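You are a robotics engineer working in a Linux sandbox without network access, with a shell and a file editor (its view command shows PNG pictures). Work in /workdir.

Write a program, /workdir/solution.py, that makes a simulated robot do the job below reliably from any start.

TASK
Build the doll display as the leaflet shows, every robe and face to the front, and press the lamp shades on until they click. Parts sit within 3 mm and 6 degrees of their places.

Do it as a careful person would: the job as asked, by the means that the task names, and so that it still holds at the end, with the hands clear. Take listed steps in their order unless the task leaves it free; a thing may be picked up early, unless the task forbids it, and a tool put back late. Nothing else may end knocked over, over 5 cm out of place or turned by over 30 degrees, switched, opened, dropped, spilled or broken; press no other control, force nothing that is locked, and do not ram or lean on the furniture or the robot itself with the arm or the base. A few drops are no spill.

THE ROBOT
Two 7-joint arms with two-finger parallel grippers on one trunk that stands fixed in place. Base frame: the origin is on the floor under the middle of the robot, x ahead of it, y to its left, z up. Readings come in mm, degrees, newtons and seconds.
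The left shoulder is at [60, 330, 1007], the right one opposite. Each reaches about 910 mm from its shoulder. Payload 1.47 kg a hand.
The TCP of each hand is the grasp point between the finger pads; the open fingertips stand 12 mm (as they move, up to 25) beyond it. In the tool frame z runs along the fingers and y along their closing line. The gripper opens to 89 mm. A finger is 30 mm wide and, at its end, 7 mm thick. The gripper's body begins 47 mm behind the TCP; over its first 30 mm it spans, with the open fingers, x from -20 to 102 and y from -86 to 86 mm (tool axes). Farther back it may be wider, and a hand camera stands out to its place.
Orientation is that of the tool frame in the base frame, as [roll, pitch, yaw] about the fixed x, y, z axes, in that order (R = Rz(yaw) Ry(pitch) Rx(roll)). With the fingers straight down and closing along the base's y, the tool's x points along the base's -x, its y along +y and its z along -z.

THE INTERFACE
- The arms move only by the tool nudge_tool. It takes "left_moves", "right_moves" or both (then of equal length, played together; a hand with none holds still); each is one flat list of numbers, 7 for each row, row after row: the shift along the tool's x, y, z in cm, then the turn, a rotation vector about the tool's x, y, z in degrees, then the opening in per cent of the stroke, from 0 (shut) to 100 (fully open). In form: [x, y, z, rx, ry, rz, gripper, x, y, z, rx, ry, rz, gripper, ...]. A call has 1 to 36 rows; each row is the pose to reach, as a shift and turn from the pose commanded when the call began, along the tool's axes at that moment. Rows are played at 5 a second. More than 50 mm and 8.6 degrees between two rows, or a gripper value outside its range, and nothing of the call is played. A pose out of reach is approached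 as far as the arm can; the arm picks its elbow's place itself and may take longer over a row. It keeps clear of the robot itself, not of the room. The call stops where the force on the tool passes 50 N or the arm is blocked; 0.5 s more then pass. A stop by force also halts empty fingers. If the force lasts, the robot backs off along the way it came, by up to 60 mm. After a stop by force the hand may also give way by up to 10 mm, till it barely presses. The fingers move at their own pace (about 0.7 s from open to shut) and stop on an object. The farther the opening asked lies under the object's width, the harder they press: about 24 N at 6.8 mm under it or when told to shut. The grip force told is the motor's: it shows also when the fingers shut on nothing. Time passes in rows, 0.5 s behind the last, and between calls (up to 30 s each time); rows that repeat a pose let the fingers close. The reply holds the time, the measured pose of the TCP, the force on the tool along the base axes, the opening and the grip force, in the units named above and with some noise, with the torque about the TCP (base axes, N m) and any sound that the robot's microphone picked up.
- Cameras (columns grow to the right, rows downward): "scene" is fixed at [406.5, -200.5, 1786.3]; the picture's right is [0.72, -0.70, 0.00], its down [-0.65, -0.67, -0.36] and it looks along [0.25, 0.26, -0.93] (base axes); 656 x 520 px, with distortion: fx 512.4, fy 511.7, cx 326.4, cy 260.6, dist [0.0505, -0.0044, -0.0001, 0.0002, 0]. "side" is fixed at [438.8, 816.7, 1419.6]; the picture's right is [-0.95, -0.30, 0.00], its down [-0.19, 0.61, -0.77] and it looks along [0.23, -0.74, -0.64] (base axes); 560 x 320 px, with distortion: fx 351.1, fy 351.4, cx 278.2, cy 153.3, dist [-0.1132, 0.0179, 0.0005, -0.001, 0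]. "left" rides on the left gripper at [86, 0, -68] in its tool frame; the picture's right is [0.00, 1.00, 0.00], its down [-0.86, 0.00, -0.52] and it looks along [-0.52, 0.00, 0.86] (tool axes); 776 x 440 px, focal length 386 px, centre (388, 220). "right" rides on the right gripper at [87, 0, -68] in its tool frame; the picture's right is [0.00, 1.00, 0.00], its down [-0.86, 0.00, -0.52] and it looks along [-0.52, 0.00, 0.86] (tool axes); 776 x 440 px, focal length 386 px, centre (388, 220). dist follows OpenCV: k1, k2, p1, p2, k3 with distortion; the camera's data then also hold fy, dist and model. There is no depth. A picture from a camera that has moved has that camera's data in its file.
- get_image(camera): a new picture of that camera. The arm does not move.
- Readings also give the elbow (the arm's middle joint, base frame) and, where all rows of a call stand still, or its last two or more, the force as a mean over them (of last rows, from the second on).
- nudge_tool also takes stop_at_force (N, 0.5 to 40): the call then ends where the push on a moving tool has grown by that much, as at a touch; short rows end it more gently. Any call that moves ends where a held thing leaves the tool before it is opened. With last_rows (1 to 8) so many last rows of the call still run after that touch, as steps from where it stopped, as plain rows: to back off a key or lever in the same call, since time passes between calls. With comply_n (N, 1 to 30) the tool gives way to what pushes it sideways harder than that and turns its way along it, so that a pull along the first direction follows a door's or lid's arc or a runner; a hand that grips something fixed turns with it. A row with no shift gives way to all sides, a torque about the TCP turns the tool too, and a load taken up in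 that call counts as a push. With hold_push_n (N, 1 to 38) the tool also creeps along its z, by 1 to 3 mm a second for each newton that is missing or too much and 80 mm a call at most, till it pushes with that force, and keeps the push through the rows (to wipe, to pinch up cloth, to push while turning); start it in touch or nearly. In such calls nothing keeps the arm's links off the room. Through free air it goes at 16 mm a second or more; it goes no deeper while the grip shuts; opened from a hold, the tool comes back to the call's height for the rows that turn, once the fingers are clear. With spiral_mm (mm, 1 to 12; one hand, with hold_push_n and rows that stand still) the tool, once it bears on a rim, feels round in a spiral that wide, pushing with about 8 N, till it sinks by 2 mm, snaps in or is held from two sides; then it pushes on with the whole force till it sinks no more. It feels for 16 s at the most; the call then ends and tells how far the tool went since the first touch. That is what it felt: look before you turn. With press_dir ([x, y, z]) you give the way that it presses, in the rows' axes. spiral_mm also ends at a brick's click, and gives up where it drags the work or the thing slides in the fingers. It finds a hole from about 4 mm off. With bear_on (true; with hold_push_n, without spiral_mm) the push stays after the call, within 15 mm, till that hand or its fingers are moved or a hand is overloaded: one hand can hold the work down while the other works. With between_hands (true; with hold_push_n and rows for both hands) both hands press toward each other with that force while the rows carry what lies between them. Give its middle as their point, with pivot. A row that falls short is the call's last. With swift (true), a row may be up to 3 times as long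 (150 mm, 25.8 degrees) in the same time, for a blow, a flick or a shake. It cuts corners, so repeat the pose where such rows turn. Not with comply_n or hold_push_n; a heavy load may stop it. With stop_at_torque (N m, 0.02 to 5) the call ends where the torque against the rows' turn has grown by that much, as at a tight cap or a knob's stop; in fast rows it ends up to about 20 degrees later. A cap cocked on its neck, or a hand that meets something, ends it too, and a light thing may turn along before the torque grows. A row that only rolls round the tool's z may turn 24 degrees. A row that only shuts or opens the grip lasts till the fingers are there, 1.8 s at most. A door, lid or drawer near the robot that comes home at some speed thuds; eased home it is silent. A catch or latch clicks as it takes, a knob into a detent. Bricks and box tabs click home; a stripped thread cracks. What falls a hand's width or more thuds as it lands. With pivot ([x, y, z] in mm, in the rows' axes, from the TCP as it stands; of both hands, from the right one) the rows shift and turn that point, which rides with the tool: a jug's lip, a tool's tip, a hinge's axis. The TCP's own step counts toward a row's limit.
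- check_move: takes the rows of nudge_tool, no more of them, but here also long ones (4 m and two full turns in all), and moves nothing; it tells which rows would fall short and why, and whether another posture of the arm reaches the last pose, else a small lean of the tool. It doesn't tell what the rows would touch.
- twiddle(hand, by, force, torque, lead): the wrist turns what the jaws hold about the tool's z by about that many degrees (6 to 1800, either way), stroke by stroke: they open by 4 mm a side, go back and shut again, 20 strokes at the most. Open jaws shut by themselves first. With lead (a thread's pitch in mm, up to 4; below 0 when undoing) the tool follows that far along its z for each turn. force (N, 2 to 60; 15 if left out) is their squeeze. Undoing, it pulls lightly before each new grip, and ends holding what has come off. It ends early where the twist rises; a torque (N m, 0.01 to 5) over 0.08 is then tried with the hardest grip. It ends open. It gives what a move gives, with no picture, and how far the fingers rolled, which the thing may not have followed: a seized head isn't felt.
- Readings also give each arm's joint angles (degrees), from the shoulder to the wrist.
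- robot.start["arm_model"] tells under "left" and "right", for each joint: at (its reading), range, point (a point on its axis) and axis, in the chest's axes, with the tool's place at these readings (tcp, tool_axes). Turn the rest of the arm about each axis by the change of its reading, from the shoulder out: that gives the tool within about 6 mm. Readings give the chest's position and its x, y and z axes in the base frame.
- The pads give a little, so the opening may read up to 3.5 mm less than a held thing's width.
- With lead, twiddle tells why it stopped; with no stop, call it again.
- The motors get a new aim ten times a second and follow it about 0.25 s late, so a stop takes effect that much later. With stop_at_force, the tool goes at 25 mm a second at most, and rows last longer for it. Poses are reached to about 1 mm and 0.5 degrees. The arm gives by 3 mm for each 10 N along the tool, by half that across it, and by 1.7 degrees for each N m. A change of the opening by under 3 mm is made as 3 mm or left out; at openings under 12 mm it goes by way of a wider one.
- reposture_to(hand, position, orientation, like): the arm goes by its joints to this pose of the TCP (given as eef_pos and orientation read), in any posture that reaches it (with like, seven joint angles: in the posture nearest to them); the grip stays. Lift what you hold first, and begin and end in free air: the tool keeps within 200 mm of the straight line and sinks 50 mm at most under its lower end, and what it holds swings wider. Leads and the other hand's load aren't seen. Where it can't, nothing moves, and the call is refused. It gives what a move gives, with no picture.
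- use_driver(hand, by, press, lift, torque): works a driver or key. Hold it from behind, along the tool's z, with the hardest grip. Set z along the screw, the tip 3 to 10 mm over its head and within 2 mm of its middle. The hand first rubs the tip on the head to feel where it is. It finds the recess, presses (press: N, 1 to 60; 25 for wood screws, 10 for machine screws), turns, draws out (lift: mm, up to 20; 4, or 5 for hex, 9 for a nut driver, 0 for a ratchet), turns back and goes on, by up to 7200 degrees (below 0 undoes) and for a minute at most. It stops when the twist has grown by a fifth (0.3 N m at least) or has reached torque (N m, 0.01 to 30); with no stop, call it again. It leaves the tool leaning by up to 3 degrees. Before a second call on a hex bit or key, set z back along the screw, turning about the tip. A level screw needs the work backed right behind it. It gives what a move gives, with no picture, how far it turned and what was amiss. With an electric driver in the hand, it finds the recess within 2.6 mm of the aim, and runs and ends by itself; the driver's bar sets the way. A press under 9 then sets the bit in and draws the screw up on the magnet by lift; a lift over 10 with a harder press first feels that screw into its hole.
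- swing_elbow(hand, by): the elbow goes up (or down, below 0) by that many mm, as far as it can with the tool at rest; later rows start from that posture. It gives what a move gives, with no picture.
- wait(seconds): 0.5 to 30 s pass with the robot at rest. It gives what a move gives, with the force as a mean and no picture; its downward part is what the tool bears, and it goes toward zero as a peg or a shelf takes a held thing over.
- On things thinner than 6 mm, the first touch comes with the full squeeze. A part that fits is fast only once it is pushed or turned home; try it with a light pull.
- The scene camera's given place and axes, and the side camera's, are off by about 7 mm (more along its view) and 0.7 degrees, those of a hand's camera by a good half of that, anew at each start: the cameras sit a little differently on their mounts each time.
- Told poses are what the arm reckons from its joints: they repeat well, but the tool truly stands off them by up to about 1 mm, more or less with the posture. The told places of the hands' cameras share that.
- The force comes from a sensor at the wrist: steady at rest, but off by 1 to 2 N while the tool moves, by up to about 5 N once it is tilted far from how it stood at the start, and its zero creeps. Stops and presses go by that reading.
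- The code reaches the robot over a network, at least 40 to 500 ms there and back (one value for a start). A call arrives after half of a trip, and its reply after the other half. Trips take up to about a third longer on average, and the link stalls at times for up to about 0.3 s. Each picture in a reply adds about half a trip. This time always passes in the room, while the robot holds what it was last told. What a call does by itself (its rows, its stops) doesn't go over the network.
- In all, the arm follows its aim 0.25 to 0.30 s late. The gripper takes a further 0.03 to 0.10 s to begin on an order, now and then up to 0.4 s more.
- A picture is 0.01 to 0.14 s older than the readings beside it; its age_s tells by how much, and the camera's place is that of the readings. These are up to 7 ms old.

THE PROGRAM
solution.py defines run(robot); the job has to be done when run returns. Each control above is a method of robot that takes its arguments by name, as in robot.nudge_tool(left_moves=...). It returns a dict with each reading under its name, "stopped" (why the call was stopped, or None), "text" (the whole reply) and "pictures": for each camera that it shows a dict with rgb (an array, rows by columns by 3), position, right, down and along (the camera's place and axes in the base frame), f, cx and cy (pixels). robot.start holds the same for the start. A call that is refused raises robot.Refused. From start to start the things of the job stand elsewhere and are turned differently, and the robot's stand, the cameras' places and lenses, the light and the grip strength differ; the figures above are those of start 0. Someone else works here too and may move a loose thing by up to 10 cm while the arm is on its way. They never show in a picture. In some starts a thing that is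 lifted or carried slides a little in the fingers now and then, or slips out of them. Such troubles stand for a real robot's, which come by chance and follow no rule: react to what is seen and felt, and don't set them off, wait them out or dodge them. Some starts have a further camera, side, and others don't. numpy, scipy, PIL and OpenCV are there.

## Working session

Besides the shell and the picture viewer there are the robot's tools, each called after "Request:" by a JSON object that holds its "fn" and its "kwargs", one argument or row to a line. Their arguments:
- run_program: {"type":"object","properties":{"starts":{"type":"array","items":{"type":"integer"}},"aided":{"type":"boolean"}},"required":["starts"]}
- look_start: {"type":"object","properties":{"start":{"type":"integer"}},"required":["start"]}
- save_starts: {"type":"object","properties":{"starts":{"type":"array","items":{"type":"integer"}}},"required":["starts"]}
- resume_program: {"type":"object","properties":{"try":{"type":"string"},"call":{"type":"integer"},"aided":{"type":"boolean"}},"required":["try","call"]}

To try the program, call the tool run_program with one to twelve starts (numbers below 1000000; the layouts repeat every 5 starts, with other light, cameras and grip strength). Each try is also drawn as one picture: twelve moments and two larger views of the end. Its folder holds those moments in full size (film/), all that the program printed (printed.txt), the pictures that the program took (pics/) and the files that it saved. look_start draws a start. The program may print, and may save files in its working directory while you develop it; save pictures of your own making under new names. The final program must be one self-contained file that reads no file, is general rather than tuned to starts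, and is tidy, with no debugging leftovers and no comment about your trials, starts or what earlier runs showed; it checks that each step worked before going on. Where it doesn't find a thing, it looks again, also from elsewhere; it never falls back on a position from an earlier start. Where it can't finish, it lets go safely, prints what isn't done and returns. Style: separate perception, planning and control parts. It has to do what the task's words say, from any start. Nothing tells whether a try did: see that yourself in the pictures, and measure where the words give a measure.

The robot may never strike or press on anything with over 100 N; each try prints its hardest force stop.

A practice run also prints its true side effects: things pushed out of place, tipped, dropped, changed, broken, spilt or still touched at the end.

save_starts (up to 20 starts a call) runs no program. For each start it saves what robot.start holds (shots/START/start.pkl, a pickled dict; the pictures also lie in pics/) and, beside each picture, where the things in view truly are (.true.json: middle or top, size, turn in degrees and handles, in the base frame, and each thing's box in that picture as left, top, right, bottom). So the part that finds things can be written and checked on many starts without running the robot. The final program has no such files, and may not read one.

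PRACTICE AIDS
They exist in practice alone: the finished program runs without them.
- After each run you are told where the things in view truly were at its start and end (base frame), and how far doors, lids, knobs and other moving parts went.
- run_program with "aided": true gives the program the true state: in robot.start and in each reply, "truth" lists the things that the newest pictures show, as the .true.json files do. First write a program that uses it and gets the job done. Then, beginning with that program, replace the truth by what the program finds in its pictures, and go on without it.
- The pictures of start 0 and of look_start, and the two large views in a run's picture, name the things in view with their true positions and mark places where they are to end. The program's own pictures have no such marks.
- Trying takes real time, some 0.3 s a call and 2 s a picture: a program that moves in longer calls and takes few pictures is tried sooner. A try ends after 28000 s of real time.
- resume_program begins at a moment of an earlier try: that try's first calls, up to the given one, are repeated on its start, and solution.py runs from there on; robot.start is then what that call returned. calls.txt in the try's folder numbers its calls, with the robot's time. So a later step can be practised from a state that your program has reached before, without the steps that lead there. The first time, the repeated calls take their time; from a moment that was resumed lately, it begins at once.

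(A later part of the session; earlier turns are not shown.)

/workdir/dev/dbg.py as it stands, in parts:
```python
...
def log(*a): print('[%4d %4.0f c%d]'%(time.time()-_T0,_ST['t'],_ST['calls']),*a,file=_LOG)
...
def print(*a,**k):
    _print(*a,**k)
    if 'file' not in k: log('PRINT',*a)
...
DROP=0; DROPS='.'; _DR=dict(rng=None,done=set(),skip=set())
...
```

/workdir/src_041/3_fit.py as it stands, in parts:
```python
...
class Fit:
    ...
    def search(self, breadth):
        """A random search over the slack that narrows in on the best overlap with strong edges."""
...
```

Request:
{"fn": "run_program", "kwargs": {
  "starts": [77,78,79,80,81,82,83,84,85,86]
}}

```text
start 77: the program ran to its end; ended at 965 s after 670 calls; force stops 0; side effects: none; picture: runs/042_start77/film.png
truly, at the start (base frame, mm): black dais middle [735.0, 65.0, 755.0], turned -91.0 degrees; red step middle [598.0, 92.0, 765.0], turned -91.0 degrees; gold screen leaf middle [724.0, 360.0, 823.0], turned -1.0 degrees; gold screen leaf middle [723.0, 315.0, 823.0], turned -1.0 degrees; gold screen leaf middle [723.0, 262.0, 823.0], turned -1.0 degrees; blue doll body middle [816.0, -135.0, 763.0], turned -77.0 degrees; tall-hatted doll head middle [697.0, -220.0, 779.0], turned -95.0 degrees; purple doll body middle [555.0, -256.0, 763.0], turned -88.0 degrees; crowned doll head middle [695.0, -164.0, 773.0], turned -77.0 degrees; pink doll body middle [812.0, -273.0, 760.0], turned -70.0 degrees; bare doll head middle [750.0, -247.0, 771.0], turned -104.0 degrees; yellow doll body middle [560.0, -112.0, 760.0], turned -123.0 degrees; bare doll head middle [747.0, -135.0, 771.0], turned -68.0 degrees; green doll body middle [634.0, -318.0, 760.0], turned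 -95.0 degrees; bare doll head middle [748.0, -191.0, 771.0], turned -86.0 degrees; black lamp stem middle [538.0, 328.0, 785.0], turned -81.0 degrees
truly, at the end (base frame, mm): black dais middle [735.0, 65.0, 755.0], turned -91.0 degrees; red step middle [761.0, 64.0, 785.0], turned -91.0 degrees; gold screen leaf middle [804.0, 153.0, 823.0], turned -91.0 degrees; gold screen leaf middle [803.0, 64.0, 823.0], turned -91.0 degrees; gold screen leaf middle [801.0, -27.0, 823.0], turned 89.0 degrees; blue doll body middle [762.0, 105.0, 823.0], turned -90.0 degrees; tall-hatted doll head middle [762.0, 105.0, 863.0], turned -91.0 degrees; purple doll body middle [760.0, 22.0, 823.0], turned -91.0 degrees; crowned doll head middle [760.0, 22.0, 856.0], turned -91.0 degrees; pink doll body middle [690.0, 126.0, 780.0], turned -92.0 degrees; bare doll head middle [687.0, 6.0, 807.0], turned -91.0 degrees; yellow doll body middle [689.0, 66.0, 780.0], turned -91.0 degrees; bare doll head middle [689.0, 126.0, 807.0], turned -91.0 degrees; green doll body middle [687.0, 6.0, 780.0], turned -91.0 degrees; bare doll head middle [689.0, 66.0, 807.0], turned -91.0 degrees; black lamp stem middle [759.0, -46.0, 823.0], turned -57.0 degrees

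start 78: the program ran to its end; ended at 920 s after 619 calls; force stops 0; side effects: none; picture: runs/042_start78/film.png
truly, at the start (base frame, mm): black dais middle [726.0, 59.0, 755.0], turned -92.0 degrees; red step middle [590.0, 74.0, 765.0], turned -90.0 degrees; gold screen leaf middle [755.0, 364.0, 823.0], turned -13.0 degrees; gold screen leaf middle [745.0, 320.0, 823.0], turned -13.0 degrees; gold screen leaf middle [734.0, 269.0, 823.0], turned -13.0 degrees; blue doll body middle [837.0, -155.0, 763.0], turned -102.0 degrees; tall-hatted doll head middle [699.0, -238.0, 779.0], turned -97.0 degrees; purple doll body middle [595.0, -248.0, 763.0], turned -92.0 degrees; crowned doll head middle [699.0, -182.0, 773.0], turned -79.0 degrees; pink doll body middle [833.0, -251.0, 760.0], turned -71.0 degrees; bare doll head middle [751.0, -266.0, 771.0], turned -106.0 degrees; yellow doll body middle [564.0, -107.0, 760.0], turned -111.0 degrees; bare doll head middle [751.0, -154.0, 771.0], turned -70.0 degrees; green doll body middle [602.0, -359.0, 760.0], turned -91.0 degrees; bare doll head middle [751.0, -210.0, 771.0], turned -88.0 degrees; black lamp stem middle [548.0, 341.0, 785.0], turned -83.0 degrees
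truly, at the end (base frame, mm): black dais middle [726.0, 59.0, 755.0], turned -92.0 degrees; red step middle [752.0, 58.0, 785.0], turned -92.0 degrees; gold screen leaf middle [797.0, 146.0, 823.0], turned -92.0 degrees; gold screen leaf middle [794.0, 56.0, 823.0], turned -92.0 degrees; gold screen leaf middle [790.0, -34.0, 823.0], turned -92.0 degrees; blue doll body middle [754.0, 100.0, 823.0], turned -92.0 degrees; tall-hatted doll head middle [754.0, 100.0, 863.0], turned -93.0 degrees; purple doll body middle [750.0, 16.0, 823.0], turned -91.0 degrees; crowned doll head middle [750.0, 16.0, 856.0], turned -92.0 degrees; pink doll body middle [682.0, 121.0, 780.0], turned -91.0 degrees; bare doll head middle [677.0, 1.0, 807.0], turned -92.0 degrees; yellow doll body middle [679.0, 61.0, 780.0], turned -92.0 degrees; bare doll head middle [682.0, 120.0, 807.0], turned -93.0 degrees; green doll body middle [677.0, 1.0, 780.0], turned -92.0 degrees; bare doll head middle [680.0, 61.0, 807.0], turned -92.0 degrees; black lamp stem middle [748.0, -52.0, 823.0], turned -65.0 degrees

start 79: the program ran to its end; ended at 1440 s after 792 calls; force stops 0; side effects: none; picture: runs/042_start79/film.png
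truly, at the start (base frame, mm): black dais middle [732.0, 63.0, 755.0], turned -85.0 degrees; red step middle [565.0, 52.0, 765.0], turned -95.0 degrees; gold screen leaf middle [723.0, 369.0, 823.0], turned 1.0 degrees; gold screen leaf middle [724.0, 324.0, 823.0], turned 1.0 degrees; gold screen leaf middle [726.0, 271.0, 823.0], turned 1.0 degrees; blue doll body middle [831.0, -150.0, 763.0], turned -84.0 degrees; tall-hatted doll head middle [694.0, -220.0, 779.0], turned -96.0 degrees; purple doll body middle [601.0, -228.0, 763.0], turned -98.0 degrees; crowned doll head middle [694.0, -164.0, 773.0], turned -78.0 degrees; pink doll body middle [817.0, -225.0, 760.0], turned -68.0 degrees; bare doll head middle [747.0, -248.0, 771.0], turned -105.0 degrees; yellow doll body middle [606.0, -137.0, 760.0], turned -102.0 degrees; bare doll head middle [746.0, -136.0, 771.0], turned -69.0 degrees; green doll body middle [634.0, -334.0, 760.0], turned -74.0 degrees; bare doll head middle [746.0, -192.0, 771.0], turned -87.0 degrees; black lamp stem middle [608.0, 360.0, 785.0], turned -98.0 degrees
truly, at the end (base frame, mm): black dais middle [732.0, 63.0, 755.0], turned -85.0 degrees; red step middle [758.0, 66.0, 785.0], turned 95.0 degrees; gold screen leaf middle [788.0, 158.0, 823.0], turned -85.0 degrees; gold screen leaf middle [892.0, 92.0, 743.0], turned 89.0 degrees; gold screen leaf middle [808.0, -21.0, 823.0], turned 95.0 degrees; blue doll body middle [755.0, 107.0, 823.0], turned -83.0 degrees; tall-hatted doll head middle [755.0, 108.0, 863.0], turned -87.0 degrees; purple doll body middle [762.0, 24.0, 823.0], turned -84.0 degrees; crowned doll head middle [762.0, 24.0, 856.0], turned -85.0 degrees; pink doll body middle [817.0, -225.0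, 760.0], turned -68.0 degrees; bare doll head middle [747.0, -248.0, 771.0], turned -105.0 degrees; yellow doll body middle [606.0, -137.0, 760.0], turned -102.0 degrees; bare doll head middle [745.0, -136.0, 771.0], turned -69.0 degrees; green doll body middle [634.0, -334.0, 760.0], turned -74.0 degrees; bare doll head middle [746.0, -192.0, 771.0], turned -87.0 degrees; black lamp stem middle [749.0, 175.0, 823.0], turned -74.0 degrees
middle leaf: it isn't in the fingers
middle leaf: it wasn't seen
middle leaf: it wasn't seen
middle leaf: it wasn't seen
middle leaf: it wasn't seen
middle leaf: it wasn't seen
middle leaf: it wasn't seen
ENOUGH

start 80: the program ran to its end; ended at 961 s after 684 calls; force stops 0; side effects: none; picture: runs/042_start80/film.png
truly, at the start (base frame, mm): black dais middle [715.0, 64.0, 755.0], turned -92.0 degrees; red step middle [560.0, 69.0, 765.0], turned -80.0 degrees; gold screen leaf middle [724.0, 365.0, 823.0], turned -2.0 degrees; gold screen leaf middle [723.0, 320.0, 823.0], turned -2.0 degrees; gold screen leaf middle [722.0, 267.0, 823.0], turned -2.0 degrees; blue doll body middle [823.0, -136.0, 763.0], turned -93.0 degrees; tall-hatted doll head middle [694.0, -215.0, 779.0], turned -94.0 degrees; purple doll body middle [571.0, -243.0, 763.0], turned -109.0 degrees; crowned doll head middle [690.0, -159.0, 773.0], turned -76.0 degrees; pink doll body middle [827.0, -226.0, 760.0], turned -59.0 degrees; bare doll head middle [747.0, -240.0, 771.0], turned -103.0 degrees; yellow doll body middle [557.0, -154.0, 760.0], turned -117.0 degrees; bare doll head middle [741.0, -128.0, 771.0], turned -67.0 degrees; green doll body middle [551.0, -315.0, 760.0], turned -94.0 degrees; bare doll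 head middle [744.0, -184.0, 771.0], turned -85.0 degrees; black lamp stem middle [594.0, 355.0, 785.0], turned -90.0 degrees
truly, at the end (base frame, mm): black dais middle [715.0, 64.0, 755.0], turned -92.0 degrees; red step middle [741.0, 63.0, 785.0], turned -92.0 degrees; gold screen leaf middle [786.0, 152.0, 823.0], turned -92.0 degrees; gold screen leaf middle [783.0, 61.0, 823.0], turned -92.0 degrees; gold screen leaf middle [779.0, -29.0, 823.0], turned 88.0 degrees; blue doll body middle [743.0, 106.0, 823.0], turned -92.0 degrees; tall-hatted doll head middle [743.0, 106.0, 863.0], turned -93.0 degrees; purple doll body middle [740.0, 22.0, 823.0], turned -91.0 degrees; crowned doll head middle [740.0, 22.0, 856.0], turned -92.0 degrees; pink doll body middle [672.0, 126.0, 780.0], turned -92.0 degrees; bare doll head middle [667.0, 6.0, 807.0], turned -92.0 degrees; yellow doll body middle [669.0, 66.0, 780.0], turned -92.0 degrees; bare doll head middle [672.0, 125.0, 807.0], turned -91.0 degrees; green doll body middle [667.0, 6.0, 780.0], turned -92.0 degrees; bare doll head middle [670.0, 66.0, 807.0], turned -92.0 degrees; black lamp stem middle [737.0, -47.0, 823.0], turned -56.0 degrees

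start 81: the program ran to its end; ended at 1042 s after 669 calls; force stops 0; side effects: none; picture: runs/042_start81/film.png
truly, at the start (base frame, mm): black dais middle [729.0, 48.0, 755.0], turned -88.0 degrees; red step middle [563.0, 41.0, 765.0], turned -97.0 degrees; gold screen leaf middle [702.0, 354.0, 823.0], turned 4.0 degrees; gold screen leaf middle [705.0, 309.0, 823.0], turned 4.0 degrees; gold screen leaf middle [709.0, 256.0, 823.0], turned 4.0 degrees; blue doll body middle [822.0, -155.0, 763.0], turned -72.0 degrees; tall-hatted doll head middle [694.0, -243.0, 779.0], turned -94.0 degrees; purple doll body middle [614.0, -245.0, 763.0], turned -119.0 degrees; crowned doll head middle [691.0, -187.0, 773.0], turned -76.0 degrees; pink doll body middle [814.0, -265.0, 760.0], turned -77.0 degrees; bare doll head middle [748.0, -268.0, 771.0], turned -103.0 degrees; yellow doll body middle [558.0, -162.0, 760.0], turned -117.0 degrees; bare doll head middle [741.0, -156.0, 771.0], turned -67.0 degrees; green doll body middle [624.0, -327.0, 760.0], turned -97.0 degrees; bare doll head middle [745.0, -212.0, 771.0], turned -85.0 degrees; black lamp stem middle [568.0, 281.0, 785.0], turned -109.0 degrees
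truly, at the end (base frame, mm): black dais middle [729.0, 48.0, 755.0], turned -88.0 degrees; red step middle [755.0, 50.0, 785.0], turned 93.0 degrees; gold screen leaf middle [793.0, 141.0, 823.0], turned 92.0 degrees; gold screen leaf middle [797.0, 51.0, 823.0], turned 92.0 degrees; gold screen leaf middle [800.0, -39.0, 823.0], turned 92.0 degrees; blue doll body middle [753.0, 91.0, 823.0], turned -86.0 degrees; tall-hatted doll head middle [753.0, 92.0, 863.0], turned -89.0 degrees; purple doll body middle [757.0, 8.0, 823.0], turned -87.0 degrees; crowned doll head middle [757.0, 8.0, 856.0], turned -88.0 degrees; pink doll body middle [681.0, 107.0, 780.0], turned -87.0 degrees; bare doll head middle [686.0, -14.0, 807.0], turned -89.0 degrees; yellow doll body middle [683.0, 46.0, 780.0], turned -86.0 degrees; bare doll head middle [681.0, 107.0, 807.0], turned -86.0 degrees; green doll body middle [686.0, -14.0, 780.0], turned -86.0 degrees; bare doll head middle [683.0, 46.0, 807.0], turned -87.0 degrees; black lamp stem middle [761.0, -60.0, 823.0], turned -75.0 degrees

start 82: the program ran to its end; ended at 1138 s after 644 calls; force stops 0; side effects: none; picture: runs/042_start82/film.png
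truly, at the start (base frame, mm): black dais middle [735.0, 65.0, 755.0], turned -91.0 degrees; red step middle [598.0, 92.0, 765.0], turned -91.0 degrees; gold screen leaf middle [724.0, 360.0, 823.0], turned -1.0 degrees; gold screen leaf middle [723.0, 315.0, 823.0], turned -1.0 degrees; gold screen leaf middle [723.0, 262.0, 823.0], turned -1.0 degrees; blue doll body middle [816.0, -135.0, 763.0], turned -77.0 degrees; tall-hatted doll head middle [697.0, -220.0, 779.0], turned -95.0 degrees; purple doll body middle [555.0, -256.0, 763.0], turned -88.0 degrees; crowned doll head middle [695.0, -164.0, 773.0], turned -77.0 degrees; pink doll body middle [812.0, -273.0, 760.0], turned -70.0 degrees; bare doll head middle [750.0, -247.0, 771.0], turned -104.0 degrees; yellow doll body middle [560.0, -112.0, 760.0], turned -123.0 degrees; bare doll head middle [747.0, -135.0, 771.0], turned -68.0 degrees; green doll body middle [634.0, -318.0, 760.0], turned -95.0 degrees; bare doll head middle [748.0, -191.0, 771.0], turned -86.0 degrees; black lamp stem middle [538.0, 328.0, 785.0], turned -81.0 degrees
truly, at the end (base frame, mm): black dais middle [735.0, 65.0, 755.0], turned -91.0 degrees; red step middle [761.0, 64.0, 785.0], turned -91.0 degrees; gold screen leaf middle [805.0, 154.0, 823.0], turned -91.0 degrees; gold screen leaf middle [803.0, 64.0, 823.0], turned -91.0 degrees; gold screen leaf middle [801.0, -27.0, 823.0], turned 89.0 degrees; blue doll body middle [762.0, 106.0, 823.0], turned -91.0 degrees; tall-hatted doll head middle [763.0, 106.0, 863.0], turned -92.0 degrees; purple doll body middle [760.0, 22.0, 823.0], turned -90.0 degrees; crowned doll head middle [761.0, 22.0, 856.0], turned -91.0 degrees; pink doll body middle [690.0, 126.0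, 780.0], turned -91.0 degrees; bare doll head middle [688.0, 6.0, 807.0], turned -92.0 degrees; yellow doll body middle [689.0, 66.0, 780.0], turned -91.0 degrees; bare doll head middle [690.0, 127.0, 807.0], turned -91.0 degrees; green doll body middle [688.0, 6.0, 780.0], turned -91.0 degrees; bare doll head middle [689.0, 66.0, 807.0], turned -91.0 degrees; black lamp stem middle [764.0, 174.0, 823.0], turned -120.0 degrees

start 83: the program ran to its end; ended at 927 s after 647 calls; force stops 0; side effects: none; picture: runs/042_start83/film.png
truly, at the start (base frame, mm): black dais middle [726.0, 59.0, 755.0], turned -92.0 degrees; red step middle [590.0, 74.0, 765.0], turned -90.0 degrees; gold screen leaf middle [755.0, 364.0, 823.0], turned -13.0 degrees; gold screen leaf middle [745.0, 320.0, 823.0], turned -13.0 degrees; gold screen leaf middle [734.0, 269.0, 823.0], turned -13.0 degrees; blue doll body middle [837.0, -155.0, 763.0], turned -102.0 degrees; tall-hatted doll head middle [699.0, -238.0, 779.0], turned -97.0 degrees; purple doll body middle [595.0, -248.0, 763.0], turned -92.0 degrees; crowned doll head middle [699.0, -182.0, 773.0], turned -79.0 degrees; pink doll body middle [833.0, -251.0, 760.0], turned -71.0 degrees; bare doll head middle [751.0, -266.0, 771.0], turned -106.0 degrees; yellow doll body middle [564.0, -107.0, 760.0], turned -111.0 degrees; bare doll head middle [751.0, -154.0, 771.0], turned -70.0 degrees; green doll body middle [602.0, -359.0, 760.0], turned -91.0 degrees; bare doll head middle [751.0, -210.0, 771.0], turned -88.0 degrees; black lamp stem middle [548.0, 341.0, 785.0], turned -83.0 degrees
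truly, at the end (base frame, mm): black dais middle [726.0, 59.0, 755.0], turned -92.0 degrees; red step middle [752.0, 58.0, 785.0], turned -92.0 degrees; gold screen leaf middle [797.0, 146.0, 823.0], turned -92.0 degrees; gold screen leaf middle [793.0, 56.0, 823.0], turned -92.0 degrees; gold screen leaf middle [789.0, -34.0, 823.0], turned -92.0 degrees; blue doll body middle [754.0, 100.0, 823.0], turned -91.0 degrees; tall-hatted doll head middle [753.0, 100.0, 863.0], turned -93.0 degrees; purple doll body middle [750.0, 17.0, 823.0], turned -91.0 degrees; crowned doll head middle [750.0, 17.0, 856.0], turned -93.0 degrees; pink doll body middle [682.0, 121.0, 780.0], turned -92.0 degrees; bare doll head middle [677.0, 1.0, 807.0], turned -93.0 degrees; yellow doll body middle [680.0, 60.0, 780.0], turned -92.0 degrees; bare doll head middle [682.0, 121.0, 807.0], turned -93.0 degrees; green doll body middle [677.0, 1.0, 780.0], turned -92.0 degrees; bare doll head middle [680.0, 60.0, 807.0], turned -92.0 degrees; black lamp stem middle [748.0, -52.0, 823.0], turned -56.0 degrees

start 84: the program ran to its end; ended at 1047 s after 727 calls; force stops 0; side effects: none; picture: runs/042_start84/film.png
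truly, at the start (base frame, mm): black dais middle [732.0, 63.0, 755.0], turned -85.0 degrees; red step middle [565.0, 52.0, 765.0], turned -95.0 degrees; gold screen leaf middle [723.0, 369.0, 823.0], turned 1.0 degrees; gold screen leaf middle [724.0, 324.0, 823.0], turned 1.0 degrees; gold screen leaf middle [726.0, 271.0, 823.0], turned 1.0 degrees; blue doll body middle [831.0, -150.0, 763.0], turned -84.0 degrees; tall-hatted doll head middle [694.0, -220.0, 779.0], turned -96.0 degrees; purple doll body middle [601.0, -228.0, 763.0], turned -98.0 degrees; crowned doll head middle [694.0, -164.0, 773.0], turned -78.0 degrees; pink doll body middle [817.0, -225.0, 760.0], turned -68.0 degrees; bare doll head middle [747.0, -248.0, 771.0], turned -105.0 degrees; yellow doll body middle [606.0, -137.0, 760.0], turned -102.0 degrees; bare doll head middle [746.0, -136.0, 771.0], turned -69.0 degrees; green doll body middle [634.0, -334.0, 760.0], turned -74.0 degrees; bare doll head middle [746.0, -192.0, 771.0], turned -87.0 degrees; black lamp stem middle [608.0, 360.0, 785.0], turned -98.0 degrees
truly, at the end (base frame, mm): black dais middle [732.0, 63.0, 755.0], turned -85.0 degrees; red step middle [759.0, 66.0, 785.0], turned 95.0 degrees; gold screen leaf middle [792.0, 159.0, 823.0], turned -85.0 degrees; gold screen leaf middle [800.0, 69.0, 823.0], turned 95.0 degrees; gold screen leaf middle [808.0, -21.0, 823.0], turned 95.0 degrees; blue doll body middle [755.0, 107.0, 823.0], turned -85.0 degrees; tall-hatted doll head middle [755.0, 107.0, 863.0], turned -86.0 degrees; purple doll body middle [763.0, 24.0, 823.0], turned -84.0 degrees; crowned doll head middle [763.0, 24.0, 856.0], turned -85.0 degrees; pink doll body middle [681.0, 119.0,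 780.0], turned -84.0 degrees; bare doll head middle [692.0, -1.0, 807.0], turned -85.0 degrees; yellow doll body middle [687.0, 59.0, 780.0], turned -85.0 degrees; bare doll head middle [681.0, 119.0, 807.0], turned -82.0 degrees; green doll body middle [692.0, -1.0, 780.0], turned -85.0 degrees; bare doll head middle [687.0, 59.0, 807.0], turned -85.0 degrees; black lamp stem middle [749.0, 175.0, 823.0], turned -75.0 degrees
purple body: the purple body isn't where it was

start 85: the program ran to its end; ended at 1015 s after 655 calls; force stops 0; side effects: none; picture: runs/042_start85/film.png
truly, at the start (base frame, mm): black dais middle [715.0, 64.0, 755.0], turned -92.0 degrees; red step middle [560.0, 69.0, 765.0], turned -80.0 degrees; gold screen leaf middle [724.0, 365.0, 823.0], turned -2.0 degrees; gold screen leaf middle [723.0, 320.0, 823.0], turned -2.0 degrees; gold screen leaf middle [722.0, 267.0, 823.0], turned -2.0 degrees; blue doll body middle [823.0, -136.0, 763.0], turned -93.0 degrees; tall-hatted doll head middle [694.0, -215.0, 779.0], turned -94.0 degrees; purple doll body middle [571.0, -243.0, 763.0], turned -109.0 degrees; crowned doll head middle [690.0, -159.0, 773.0], turned -76.0 degrees; pink doll body middle [827.0, -226.0, 760.0], turned -59.0 degrees; bare doll head middle [747.0, -240.0, 771.0], turned -103.0 degrees; yellow doll body middle [557.0, -154.0, 760.0], turned -117.0 degrees; bare doll head middle [741.0, -128.0, 771.0], turned -67.0 degrees; green doll body middle [551.0, -315.0, 760.0], turned -94.0 degrees; bare doll head middle [744.0, -184.0, 771.0], turned -85.0 degrees; black lamp stem middle [594.0, 355.0, 785.0], turned -90.0 degrees
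truly, at the end (base frame, mm): black dais middle [715.0, 64.0, 755.0], turned -92.0 degrees; red step middle [741.0, 63.0, 785.0], turned -92.0 degrees; gold screen leaf middle [787.0, 151.0, 823.0], turned -92.0 degrees; gold screen leaf middle [783.0, 61.0, 823.0], turned -92.0 degrees; gold screen leaf middle [779.0, -29.0, 823.0], turned 88.0 degrees; blue doll body middle [744.0, 105.0, 823.0], turned -92.0 degrees; tall-hatted doll head middle [744.0, 105.0, 863.0], turned -93.0 degrees; purple doll body middle [740.0, 21.0, 823.0], turned -92.0 degrees; crowned doll head middle [740.0, 21.0, 856.0], turned -93.0 degrees; pink doll body middle [671.0, 126.0, 780.0], turned -91.0 degrees; bare doll head middle [667.0, 6.0, 807.0], turned -92.0 degrees; yellow doll body middle [669.0, 66.0, 780.0], turned -91.0 degrees; bare doll head middle [671.0, 126.0, 807.0], turned -89.0 degrees; green doll body middle [667.0, 6.0, 780.0], turned -91.0 degrees; bare doll head middle [669.0, 66.0, 807.0], turned -92.0 degrees; black lamp stem middle [737.0, -47.0, 823.0], turned -57.0 degrees

start 86: the program ran to its end; ended at 946 s after 636 calls; force stops 0; side effects: none; picture: runs/042_start86/film.png
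truly, at the start (base frame, mm): black dais middle [729.0, 48.0, 755.0], turned -88.0 degrees; red step middle [563.0, 41.0, 765.0], turned -97.0 degrees; gold screen leaf middle [702.0, 354.0, 823.0], turned 4.0 degrees; gold screen leaf middle [705.0, 309.0, 823.0], turned 4.0 degrees; gold screen leaf middle [709.0, 256.0, 823.0], turned 4.0 degrees; blue doll body middle [822.0, -155.0, 763.0], turned -72.0 degrees; tall-hatted doll head middle [694.0, -243.0, 779.0], turned -94.0 degrees; purple doll body middle [614.0, -245.0, 763.0], turned -119.0 degrees; crowned doll head middle [691.0, -187.0, 773.0], turned -76.0 degrees; pink doll body middle [814.0, -265.0, 760.0], turned -77.0 degrees; bare doll head middle [748.0, -268.0, 771.0], turned -103.0 degrees; yellow doll body middle [558.0, -162.0, 760.0], turned -117.0 degrees; bare doll head middle [741.0, -156.0, 771.0], turned -67.0 degrees; green doll body middle [624.0, -327.0, 760.0], turned -97.0 degrees; bare doll head middle [745.0, -212.0, 771.0], turned -85.0 degrees; black lamp stem middle [568.0, 281.0, 785.0], turned -109.0 degrees
truly, at the end (base frame, mm): black dais middle [729.0, 48.0, 755.0], turned -88.0 degrees; red step middle [755.0, 50.0, 785.0], turned 92.0 degrees; gold screen leaf middle [793.0, 141.0, 823.0], turned 92.0 degrees; gold screen leaf middle [797.0, 51.0, 823.0], turned 92.0 degrees; gold screen leaf middle [800.0, -39.0, 823.0], turned 92.0 degrees; blue doll body middle [753.0, 91.0, 823.0], turned -87.0 degrees; tall-hatted doll head middle [754.0, 92.0, 863.0], turned -88.0 degrees; purple doll body middle [757.0, 8.0, 823.0], turned -86.0 degrees; crowned doll head middle [757.0, 7.0, 856.0], turned -87.0 degrees; pink doll body middle [680.0, 107.0, 780.0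], turned -86.0 degrees; bare doll head middle [686.0, -14.0, 807.0], turned -87.0 degrees; yellow doll body middle [683.0, 46.0, 780.0], turned -87.0 degrees; bare doll head middle [681.0, 107.0, 807.0], turned -88.0 degrees; green doll body middle [686.0, -14.0, 780.0], turned -86.0 degrees; bare doll head middle [683.0, 46.0, 807.0], turned -86.0 degrees; black lamp stem middle [760.0, -61.0, 823.0], turned -78.0 degrees
```

```bash
cd /workdir; n=$(grep -n "===== middle leaf 1" runs/042_start79/log.txt | cut -d: -f1); sed -n "$n,$((n+24))p" runs/042_start79/log.txt | cut -c1-230; grep -h "plan middle leaf" runs/042_start7[78]/log.txt runs/042_start8[01]/log.txt | cut -c1-200
```

```text
[ 853  626 c328] ===== middle leaf 1
[ 854  626 c328]   plan middle leaf left (-89,33) (5,33) dais [799.7  68.7 753. ] -175.0 grip [ -4.9   0.  158.6] [180. -30. 180.] 
[ 858  633 c331]   look 79 l [722.6 322.5 936.7] (-88,33) w88.7 ag59
[ 858  633 c331]   fit middle leaf  [79] OK 0.97/336 d [-0.1  0.2 -0. ] [0.  0.2 0. ] at [724.  320.2 746. ] [ 0.   3.2 91.4] 
[ 861  638 c334]   look 80 l [724.  324.1 904.8] (-88,33) w88.7 ag62
[ 861  638 c334]   fit middle leaf  [80] OK 0.88/416 d [-0.   0.3 -0. ] [-0.  -0.2  0. ] at [724.  320.5 746. ] [ 0.   3.  91.5] 
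[ 864  642 c336]    fingers 0 w86.1 [723.5 323.9 905.1] F [0.  0.1 2.5]
[ 866  645 c337]   lifted [ 0.1  0.3 -0.3]
[ 867  645 c338]   look 81 l [723.4 316.3 926.8] (-88,30) w86.1 ag62
[ 867  645 c338]   fit middle leaf held [81] OK 0.99/527 d [-0.4 -1.6 -0.7] [0.1 0.6 0.2] at [723.5 320.2 767.1] [-0.   0.4 91.7] 
[ 867  645 c338]   plan middle leaf left (-88,30) (5,33) dais [799.7  68.7 753. ] -175.0 grip [ -4.8   0.2 159.7] [-179.7  -29.5  179.8] 
[ 874  652 c341]   look 82 l [ 756.2   64.6 1065.3] (5,33) w86.1 ag65
[ 874  652 c341]   fit middle leaf held [82] OK 0.95/480 d [-1.5  0.4 -5.5] [-0.2 -0.5  0.1] at [758.   66.4 900. ] [  -0.5    2.4 -174.9] 
[ 874  652 c341]   fit dais  [82] OK 0.92/89 d [-0.2  0.  -0. ] [-0. -0.  0.] at [731.5  62.7 740. ] [-0.  -0.   5.1] 
[ 874  652 c341]   plan middle leaf left (5,33) (5,34) dais [799.6  68.7 753. ] -174.9 grip [ -5.1   0.1 165.2] [-179.9  -30.1  179.9] 
[ 885  662 c345]   look 83 l [793.2  67.4 931.2] (5,34) w86.1 ag75
[ 885  662 c345]   fit middle leaf held [83] OK 0.93/443 d [-2.  -0.2 -5. ] [ 0.  -0.8  0. ] at [797.7  68.2 761. ] [  -0.1    3.2 -174.8] 
[ 885  662 c345]   fit dais  [82, 83] OK 0.89/163 d [-0.   0.1 -1.2] [-0.  0.  0.] at [731.5  62.8 738.8] [-0.   0.   5.1] 
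[ 885  662 c345]   plan middle leaf left (5,34) (5,34) dais [799.6  68.9 753. ] -174.9 grip [ -4.9   0.1 170.1] [-179.9  -30.9  179.8] 
[ 885  662 c345]   insert middle leaf goal [795.6  68.5 923.2]
[ 889  666 c346]    nudge l 3 {} [795.   68.2 932.4] F [ 0.1 -0.1  0.4]  w0.0 stopped in row 3 (left hand): the held thing left the tool
[ 892  668 c347]    nudge l 9 {'stop_at_force': 6} [795.4  68.7 923.6] F [-0.1  0.5  0.4]  w0.0 
[ 892  668 c347]   inserted, tool-goal [-0.2  0.2  0.4] F [-0.1  0.5  0.4]
[ 892  668 c347] PRINT middle leaf: it isn't in the fingers
[ 893  670 c348]    fingers 8.0 w8.1 [795.7  67.9 923.1] F [ 0.  -0.2  0.3]
[ 843  534 c358]   plan middle leaf left (90,27) (-1,33) dais [803.4  63.9 753. ] -1.2 grip [  5.2   0.  162. ] [180. -30.   0.] 
[ 857  550 c371]   plan middle leaf left (90,30) (-1,35) dais [803.4  63.9 753. ] -1.2 grip [  4.8  -0.1 162.3] [-180.   -30.2   -0. ] 
[ 863  555 c374]   plan middle leaf left (-1,35) (-1,35) dais [803.5  64.1 753. ] -1.2 grip [  5.   -0.1 162.5] [179.9 -30.2   0. ] 
[ 873  564 c378]   plan middle leaf left (-1,35) (-1,35) dais [802.9  64.1 753. ] -1.2 grip [  4.9  -0.  162.5] [179.9 -30.3   0. ] 
[ 844  549 c357]   plan middle leaf left (77,27) (-3,34) dais [794.   55.9 753. ] -2.6 grip [  5.2   0.  162. ] [180. -30.   0.] 
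[ 857  564 c370]   plan middle leaf left (78,30) (-2,35) dais [794.   55.9 753. ] -2.6 grip [  4.8  -0.1 162.9] [-179.7  -30.4    0.2] 
[ 863  569 c373]   plan middle leaf left (-2,36) (-2,35) dais [793.5  55.7 753. ] -2.5 grip [  4.9  -0.1 163. ] [-179.7  -30.4    0.3] 
[ 873  578 c377]   plan middle leaf left (-2,35) (-2,35) dais [793.7  55.7 753. ] -2.5 grip [  4.8  -0.1 163. ] [-179.7  -30.4    0.3] 
[ 848  546 c387]   plan middle leaf left (89,32) (-2,40) dais [784.   61.5 753. ] -2.4 grip [  4.1   0.  162.4] [180. -35.   0.] 
[ 860  561 c397]   plan middle leaf left (89,35) (-2,39) dais [784.   61.5 753. ] -2.4 grip [  4.5   0.  162.8] [179.9 -35.4  -0. ] 
[ 866  566 c400]   plan middle leaf left (-2,40) (-2,39) dais [782.9  61.4 753. ] -2.4 grip [  4.5  -0.  162.8] [179.9 -35.4   0. ] 
[ 875  575 c404]   plan middle leaf left (-2,39) (-2,39) dais [782.8  61.3 753. ] -2.4 grip [  4.5  -0.  162.9] [179.9 -35.5   0. ] 
[ 856  576 c352]   plan middle leaf left (-86,33) (2,35) dais [798.   50.8 753. ] -177.6 grip [ -5.2   0.  162. ] [180. -30. 180.] 
[ 873  594 c365]   plan middle leaf left (-86,29) (2,33) dais [798.   50.8 753. ] -177.6 grip [ -5.   -0.2 162.6] [ 179.9  -29.4 -179.9] 
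[ 879  599 c368]   plan middle leaf left (2,34) (2,35) dais [797.5  50.7 753. ] -177.6 grip [ -4.9  -0.2 162.7] [ 179.9  -29.5 -179.9] 
[ 890  608 c372]   plan middle leaf left (2,34) (2,34) dais [797.3  50.8 753. ] -177.6 grip [ -4.9  -0.1 162.7] [ 179.9  -29.6 -179.9] 
```

View /workdir/runs/042_start79/film.png

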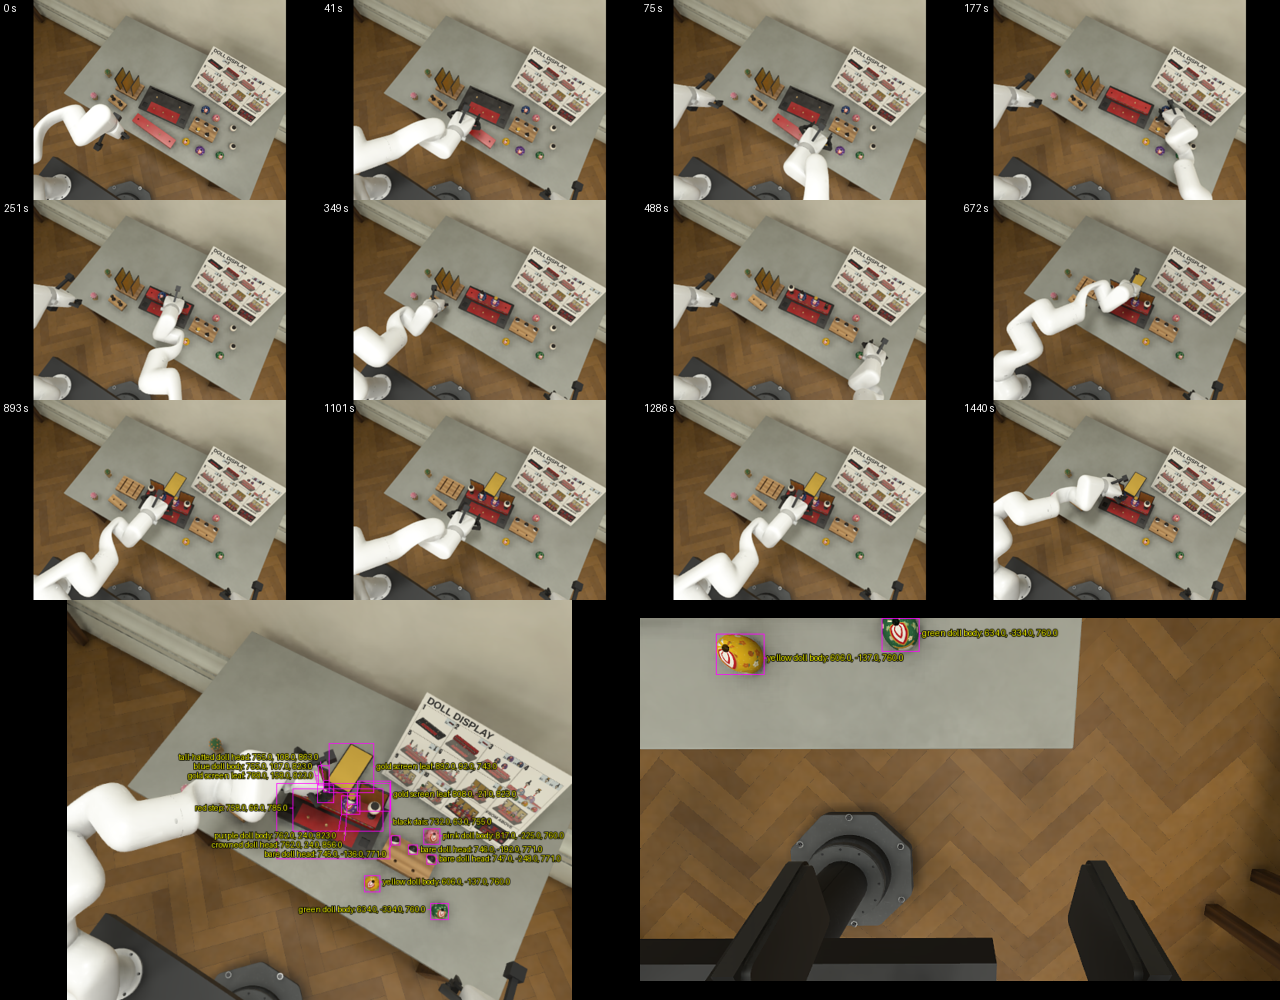

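```bash
cd /workdir && cat > dev/slides.py <<'P'
import re,glob,sys,numpy as np
num=r'[-\d.e ]+'
for f in sorted(sum((glob.glob('/workdir/runs/%s*/log.txt'%r) for r in sys.argv[1:]),[])):
    out=[];n=0;cur=None
    for l in open(f):
        m=re.search(r'===== (.*) (\d+)$',l)
        if m: cur=m.group(1); k=0
        if 'lifted' in l: n+=1
        m=re.search(r'fit (.*) held \[(\d+)\] (\w+) \S+ d \[(%s)\] \[(%s)\]'%(num,num),l)
        if m:
            k+=1; d=np.array(m.group(4).split(),float); r=np.array(m.group(5).split(),float)
            if abs(d[2])>2.2 or np.linalg.norm(r)>7: out.append('%s#%d %s z%.0f xy%.0f r%.0f'%(m.group(1).replace(' ','_'),k,'' if m.group(3)=='OK' else 'F',d[2],np.hypot(*d[:2]),np.linalg.norm(r)))
        if "isn't in the fingers" in l or 'left the tool' in l and 'PRINT' in l: out.append('**DROP %s**'%cur)
    print(f.split('/')[-2],n,'; '.join(out).replace('  ',' ')[:600])
P
python3 dev/slides.py 036 037 038 042
```

```text
036_start43 21 crowned_head#2 z-1 xy2 r20; green_tree#3 z2 xy0 r0; pink_tree#2 z2 xy0 r0
036_start44 22 
036_start45 20 left_leaf#3 z-7 xy1 r0; green_tree#2 z2 xy1 r1; green_tree#6 z3 xy4 r3; green_tree#7 z4 xy2 r1; green_tree#8 z3 xy1 r0; green_tree#9 z3 xy1 r0; pink_tree#1 z2 xy1 r1; pink_tree#3 z3 xy0 r0
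036_start46 20 right_shade#2 z2 xy0 r0; right_shade#3 z2 xy0 r0; left_leaf#2 z-3 xy0 r0
036_start47 20 
036_start48 20 purple_body#1 z-3 xy1 r2; crowned_head#3 z0 xy1 r12; right_leaf#2 z-6 xy1 r0; right_leaf#3 z-6 xy0 r0; pink_tree#3 z2 xy0 r0
036_start49 20 green_tree#1 z3 xy0 r0; green_tree#2 z3 xy1 r0; green_tree#3 z3 xy1 r0; pink_tree#3 z2 xy1 r0
036_start50 20 right_stem#1 z3 xy2 r5; right_stem#2 z3 xy0 r0; right_stem#3 z3 xy0 r0; left_stem#1 z2 xy1 r4; left_stem#2 z2 xy0 r0; left_stem#3 z2 xy0 r0; left_stem#4 z2 xy0 r0; left_stem#5 z2 xy0 r0; green_tree#2 z3 xy1 r1; green_tree#3 z3 xy1 r0; pink_tree#1 z3 xy1 r1
036_start51 15 crowned_head#2 z0 xy0 r13; left_leaf#2 z-7 xy1 r0; pink_body#2 z3 xy2 r6
036_start52 20 right_leaf#1 z2 xy1 r1
037_start53 21 blue_body#3 F z-3 xy4 r6; blue_body#4 z-8 xy6 r9; pink_tree#2 z3 xy4 r5; pink_tree#3 z3 xy0 r0; pink_tree#4 z5 xy11 r14; pink_tree#5 z3 xy0 r0; pink_tree#6 z6 xy9 r11; pink_tree#7 z5 xy1 r0; pink_tree#8 z1 xy9 r11; pink_tree#10 z2 xy10 r12; pink_tree#12 z1 xy6 r7; pink_tree#4 z-1 xy5 r8; pink_tree#7 z2 xy10 r12; pink_tree#6 z-3 xy1 r5; pink_tree#22 z3 xy7 r4; pink_tree#23 z3 xy4 r1; pink_tree#24 z3 xy3 r0; pink_tree#25 z3 xy3 r0; pink_tree#26 z3 xy3 r0; pink_tree#1 z4 xy2 r1; pink_tree#2 z3 xy5 r3; pink_tree#3 z3 xy3 r0; pink_tree#4 z3 xy3 r0; pink_tree#5 z2 xy3 r0; pink_tree#6 z3 xy4 r0; pink
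037_start54 27 left_shade#2 z0 xy3 r11; yellow_body#5 z-3 xy5 r8; yellow_body#5 z-7 xy4 r0; yellow_body#6 z-3 xy3 r0; pink_tree#8 z1 xy9 r10; pink_tree#4 z1 xy9 r11; pink_tree#6 z2 xy11 r12; pink_tree#4 z1 xy8 r9; pink_tree#6 z1 xy10 r12; pink_tree#4 z1 xy7 r8; pink_tree#12 z2 xy8 r10; pink_tree#13 z3 xy2 r1; pink_tree#14 z3 xy1 r1; pink_tree#15 z3 xy1 r0; pink_tree#18 z4 xy2 r3; pink_tree#20 z4 xy1 r1; pink_tree#22 z3 xy3 r3; pink_tree#24 z4 xy5 r6
037_start55 3 blue_body#1 z-2 xy2 r30
037_start56 22 middle_bare_head#1 z2 xy1 r8; pink_tree#2 z-3 xy1 r0
037_start57 21 **DROP purple body**; hatted_head#3 z2 xy2 r22; **DROP green body**; green_body#1 z1 xy1 r8; green_body#2 z6 xy2 r2; green_body#3 z6 xy0 r0; green_body#4 z6 xy0 r0; green_body#1 z2 xy1 r2; green_tree#2 z4 xy2 r3; green_tree#3 z3 xy1 r0; green_tree#4 z3 xy1 r0; green_tree#5 z3 xy1 r0; pink_tree#3 z4 xy5 r5; pink_tree#4 z3 xy1 r0; pink_tree#5 z3 xy1 r0
037_start58 19 crowned_head#2 z-0 xy1 r8; pink_tree#1 z3 xy1 r5
038_start59 28 green_tree#1 z2 xy1 r0; green_tree#3 z3 xy1 r0; pink_tree#1 z3 xy2 r1
038_start60 27 step#2 z-4 xy3 r0; left_stem#1 z2 xy2 r8; right_leaf#2 z-5 xy1 r0; right_bare_head#3 z3 xy1 r0
038_start61 33 green_tree#3 z3 xy2 r1
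038_start62 30 
042_start77 21 right_leaf#2 z-5 xy0 r0; right_leaf#3 z-2 xy1 r0
042_start78 20 green_tree#2 z3 xy2 r3; green_tree#3 z3 xy1 r1
042_start79 12 middle_leaf#2 z-6 xy2 r1; middle_leaf#3 z-5 xy2 r1; **DROP middle leaf**
042_start80 20 
042_start81 21 middle_bare_head#3 z2 xy0 r1
042_start82 21 pink_tree#2 z4 xy4 r5
042_start83 21 green_tree#2 z2 xy1 r0; green_tree#3 z2 xy1 r0
042_start84 20 right_leaf#2 z-5 xy0 r0; left_leaf#2 z-6 xy0 r0; pink_tree#1 z3 xy1 r0; pink_tree#2 z2 xy0 r0; pink_tree#3 z3 xy0 r0
042_start85 20 
042_start86 20 crowned_head#1 z-2 xy0 r1; middle_bare_head#2 z0 xy1 r11
```

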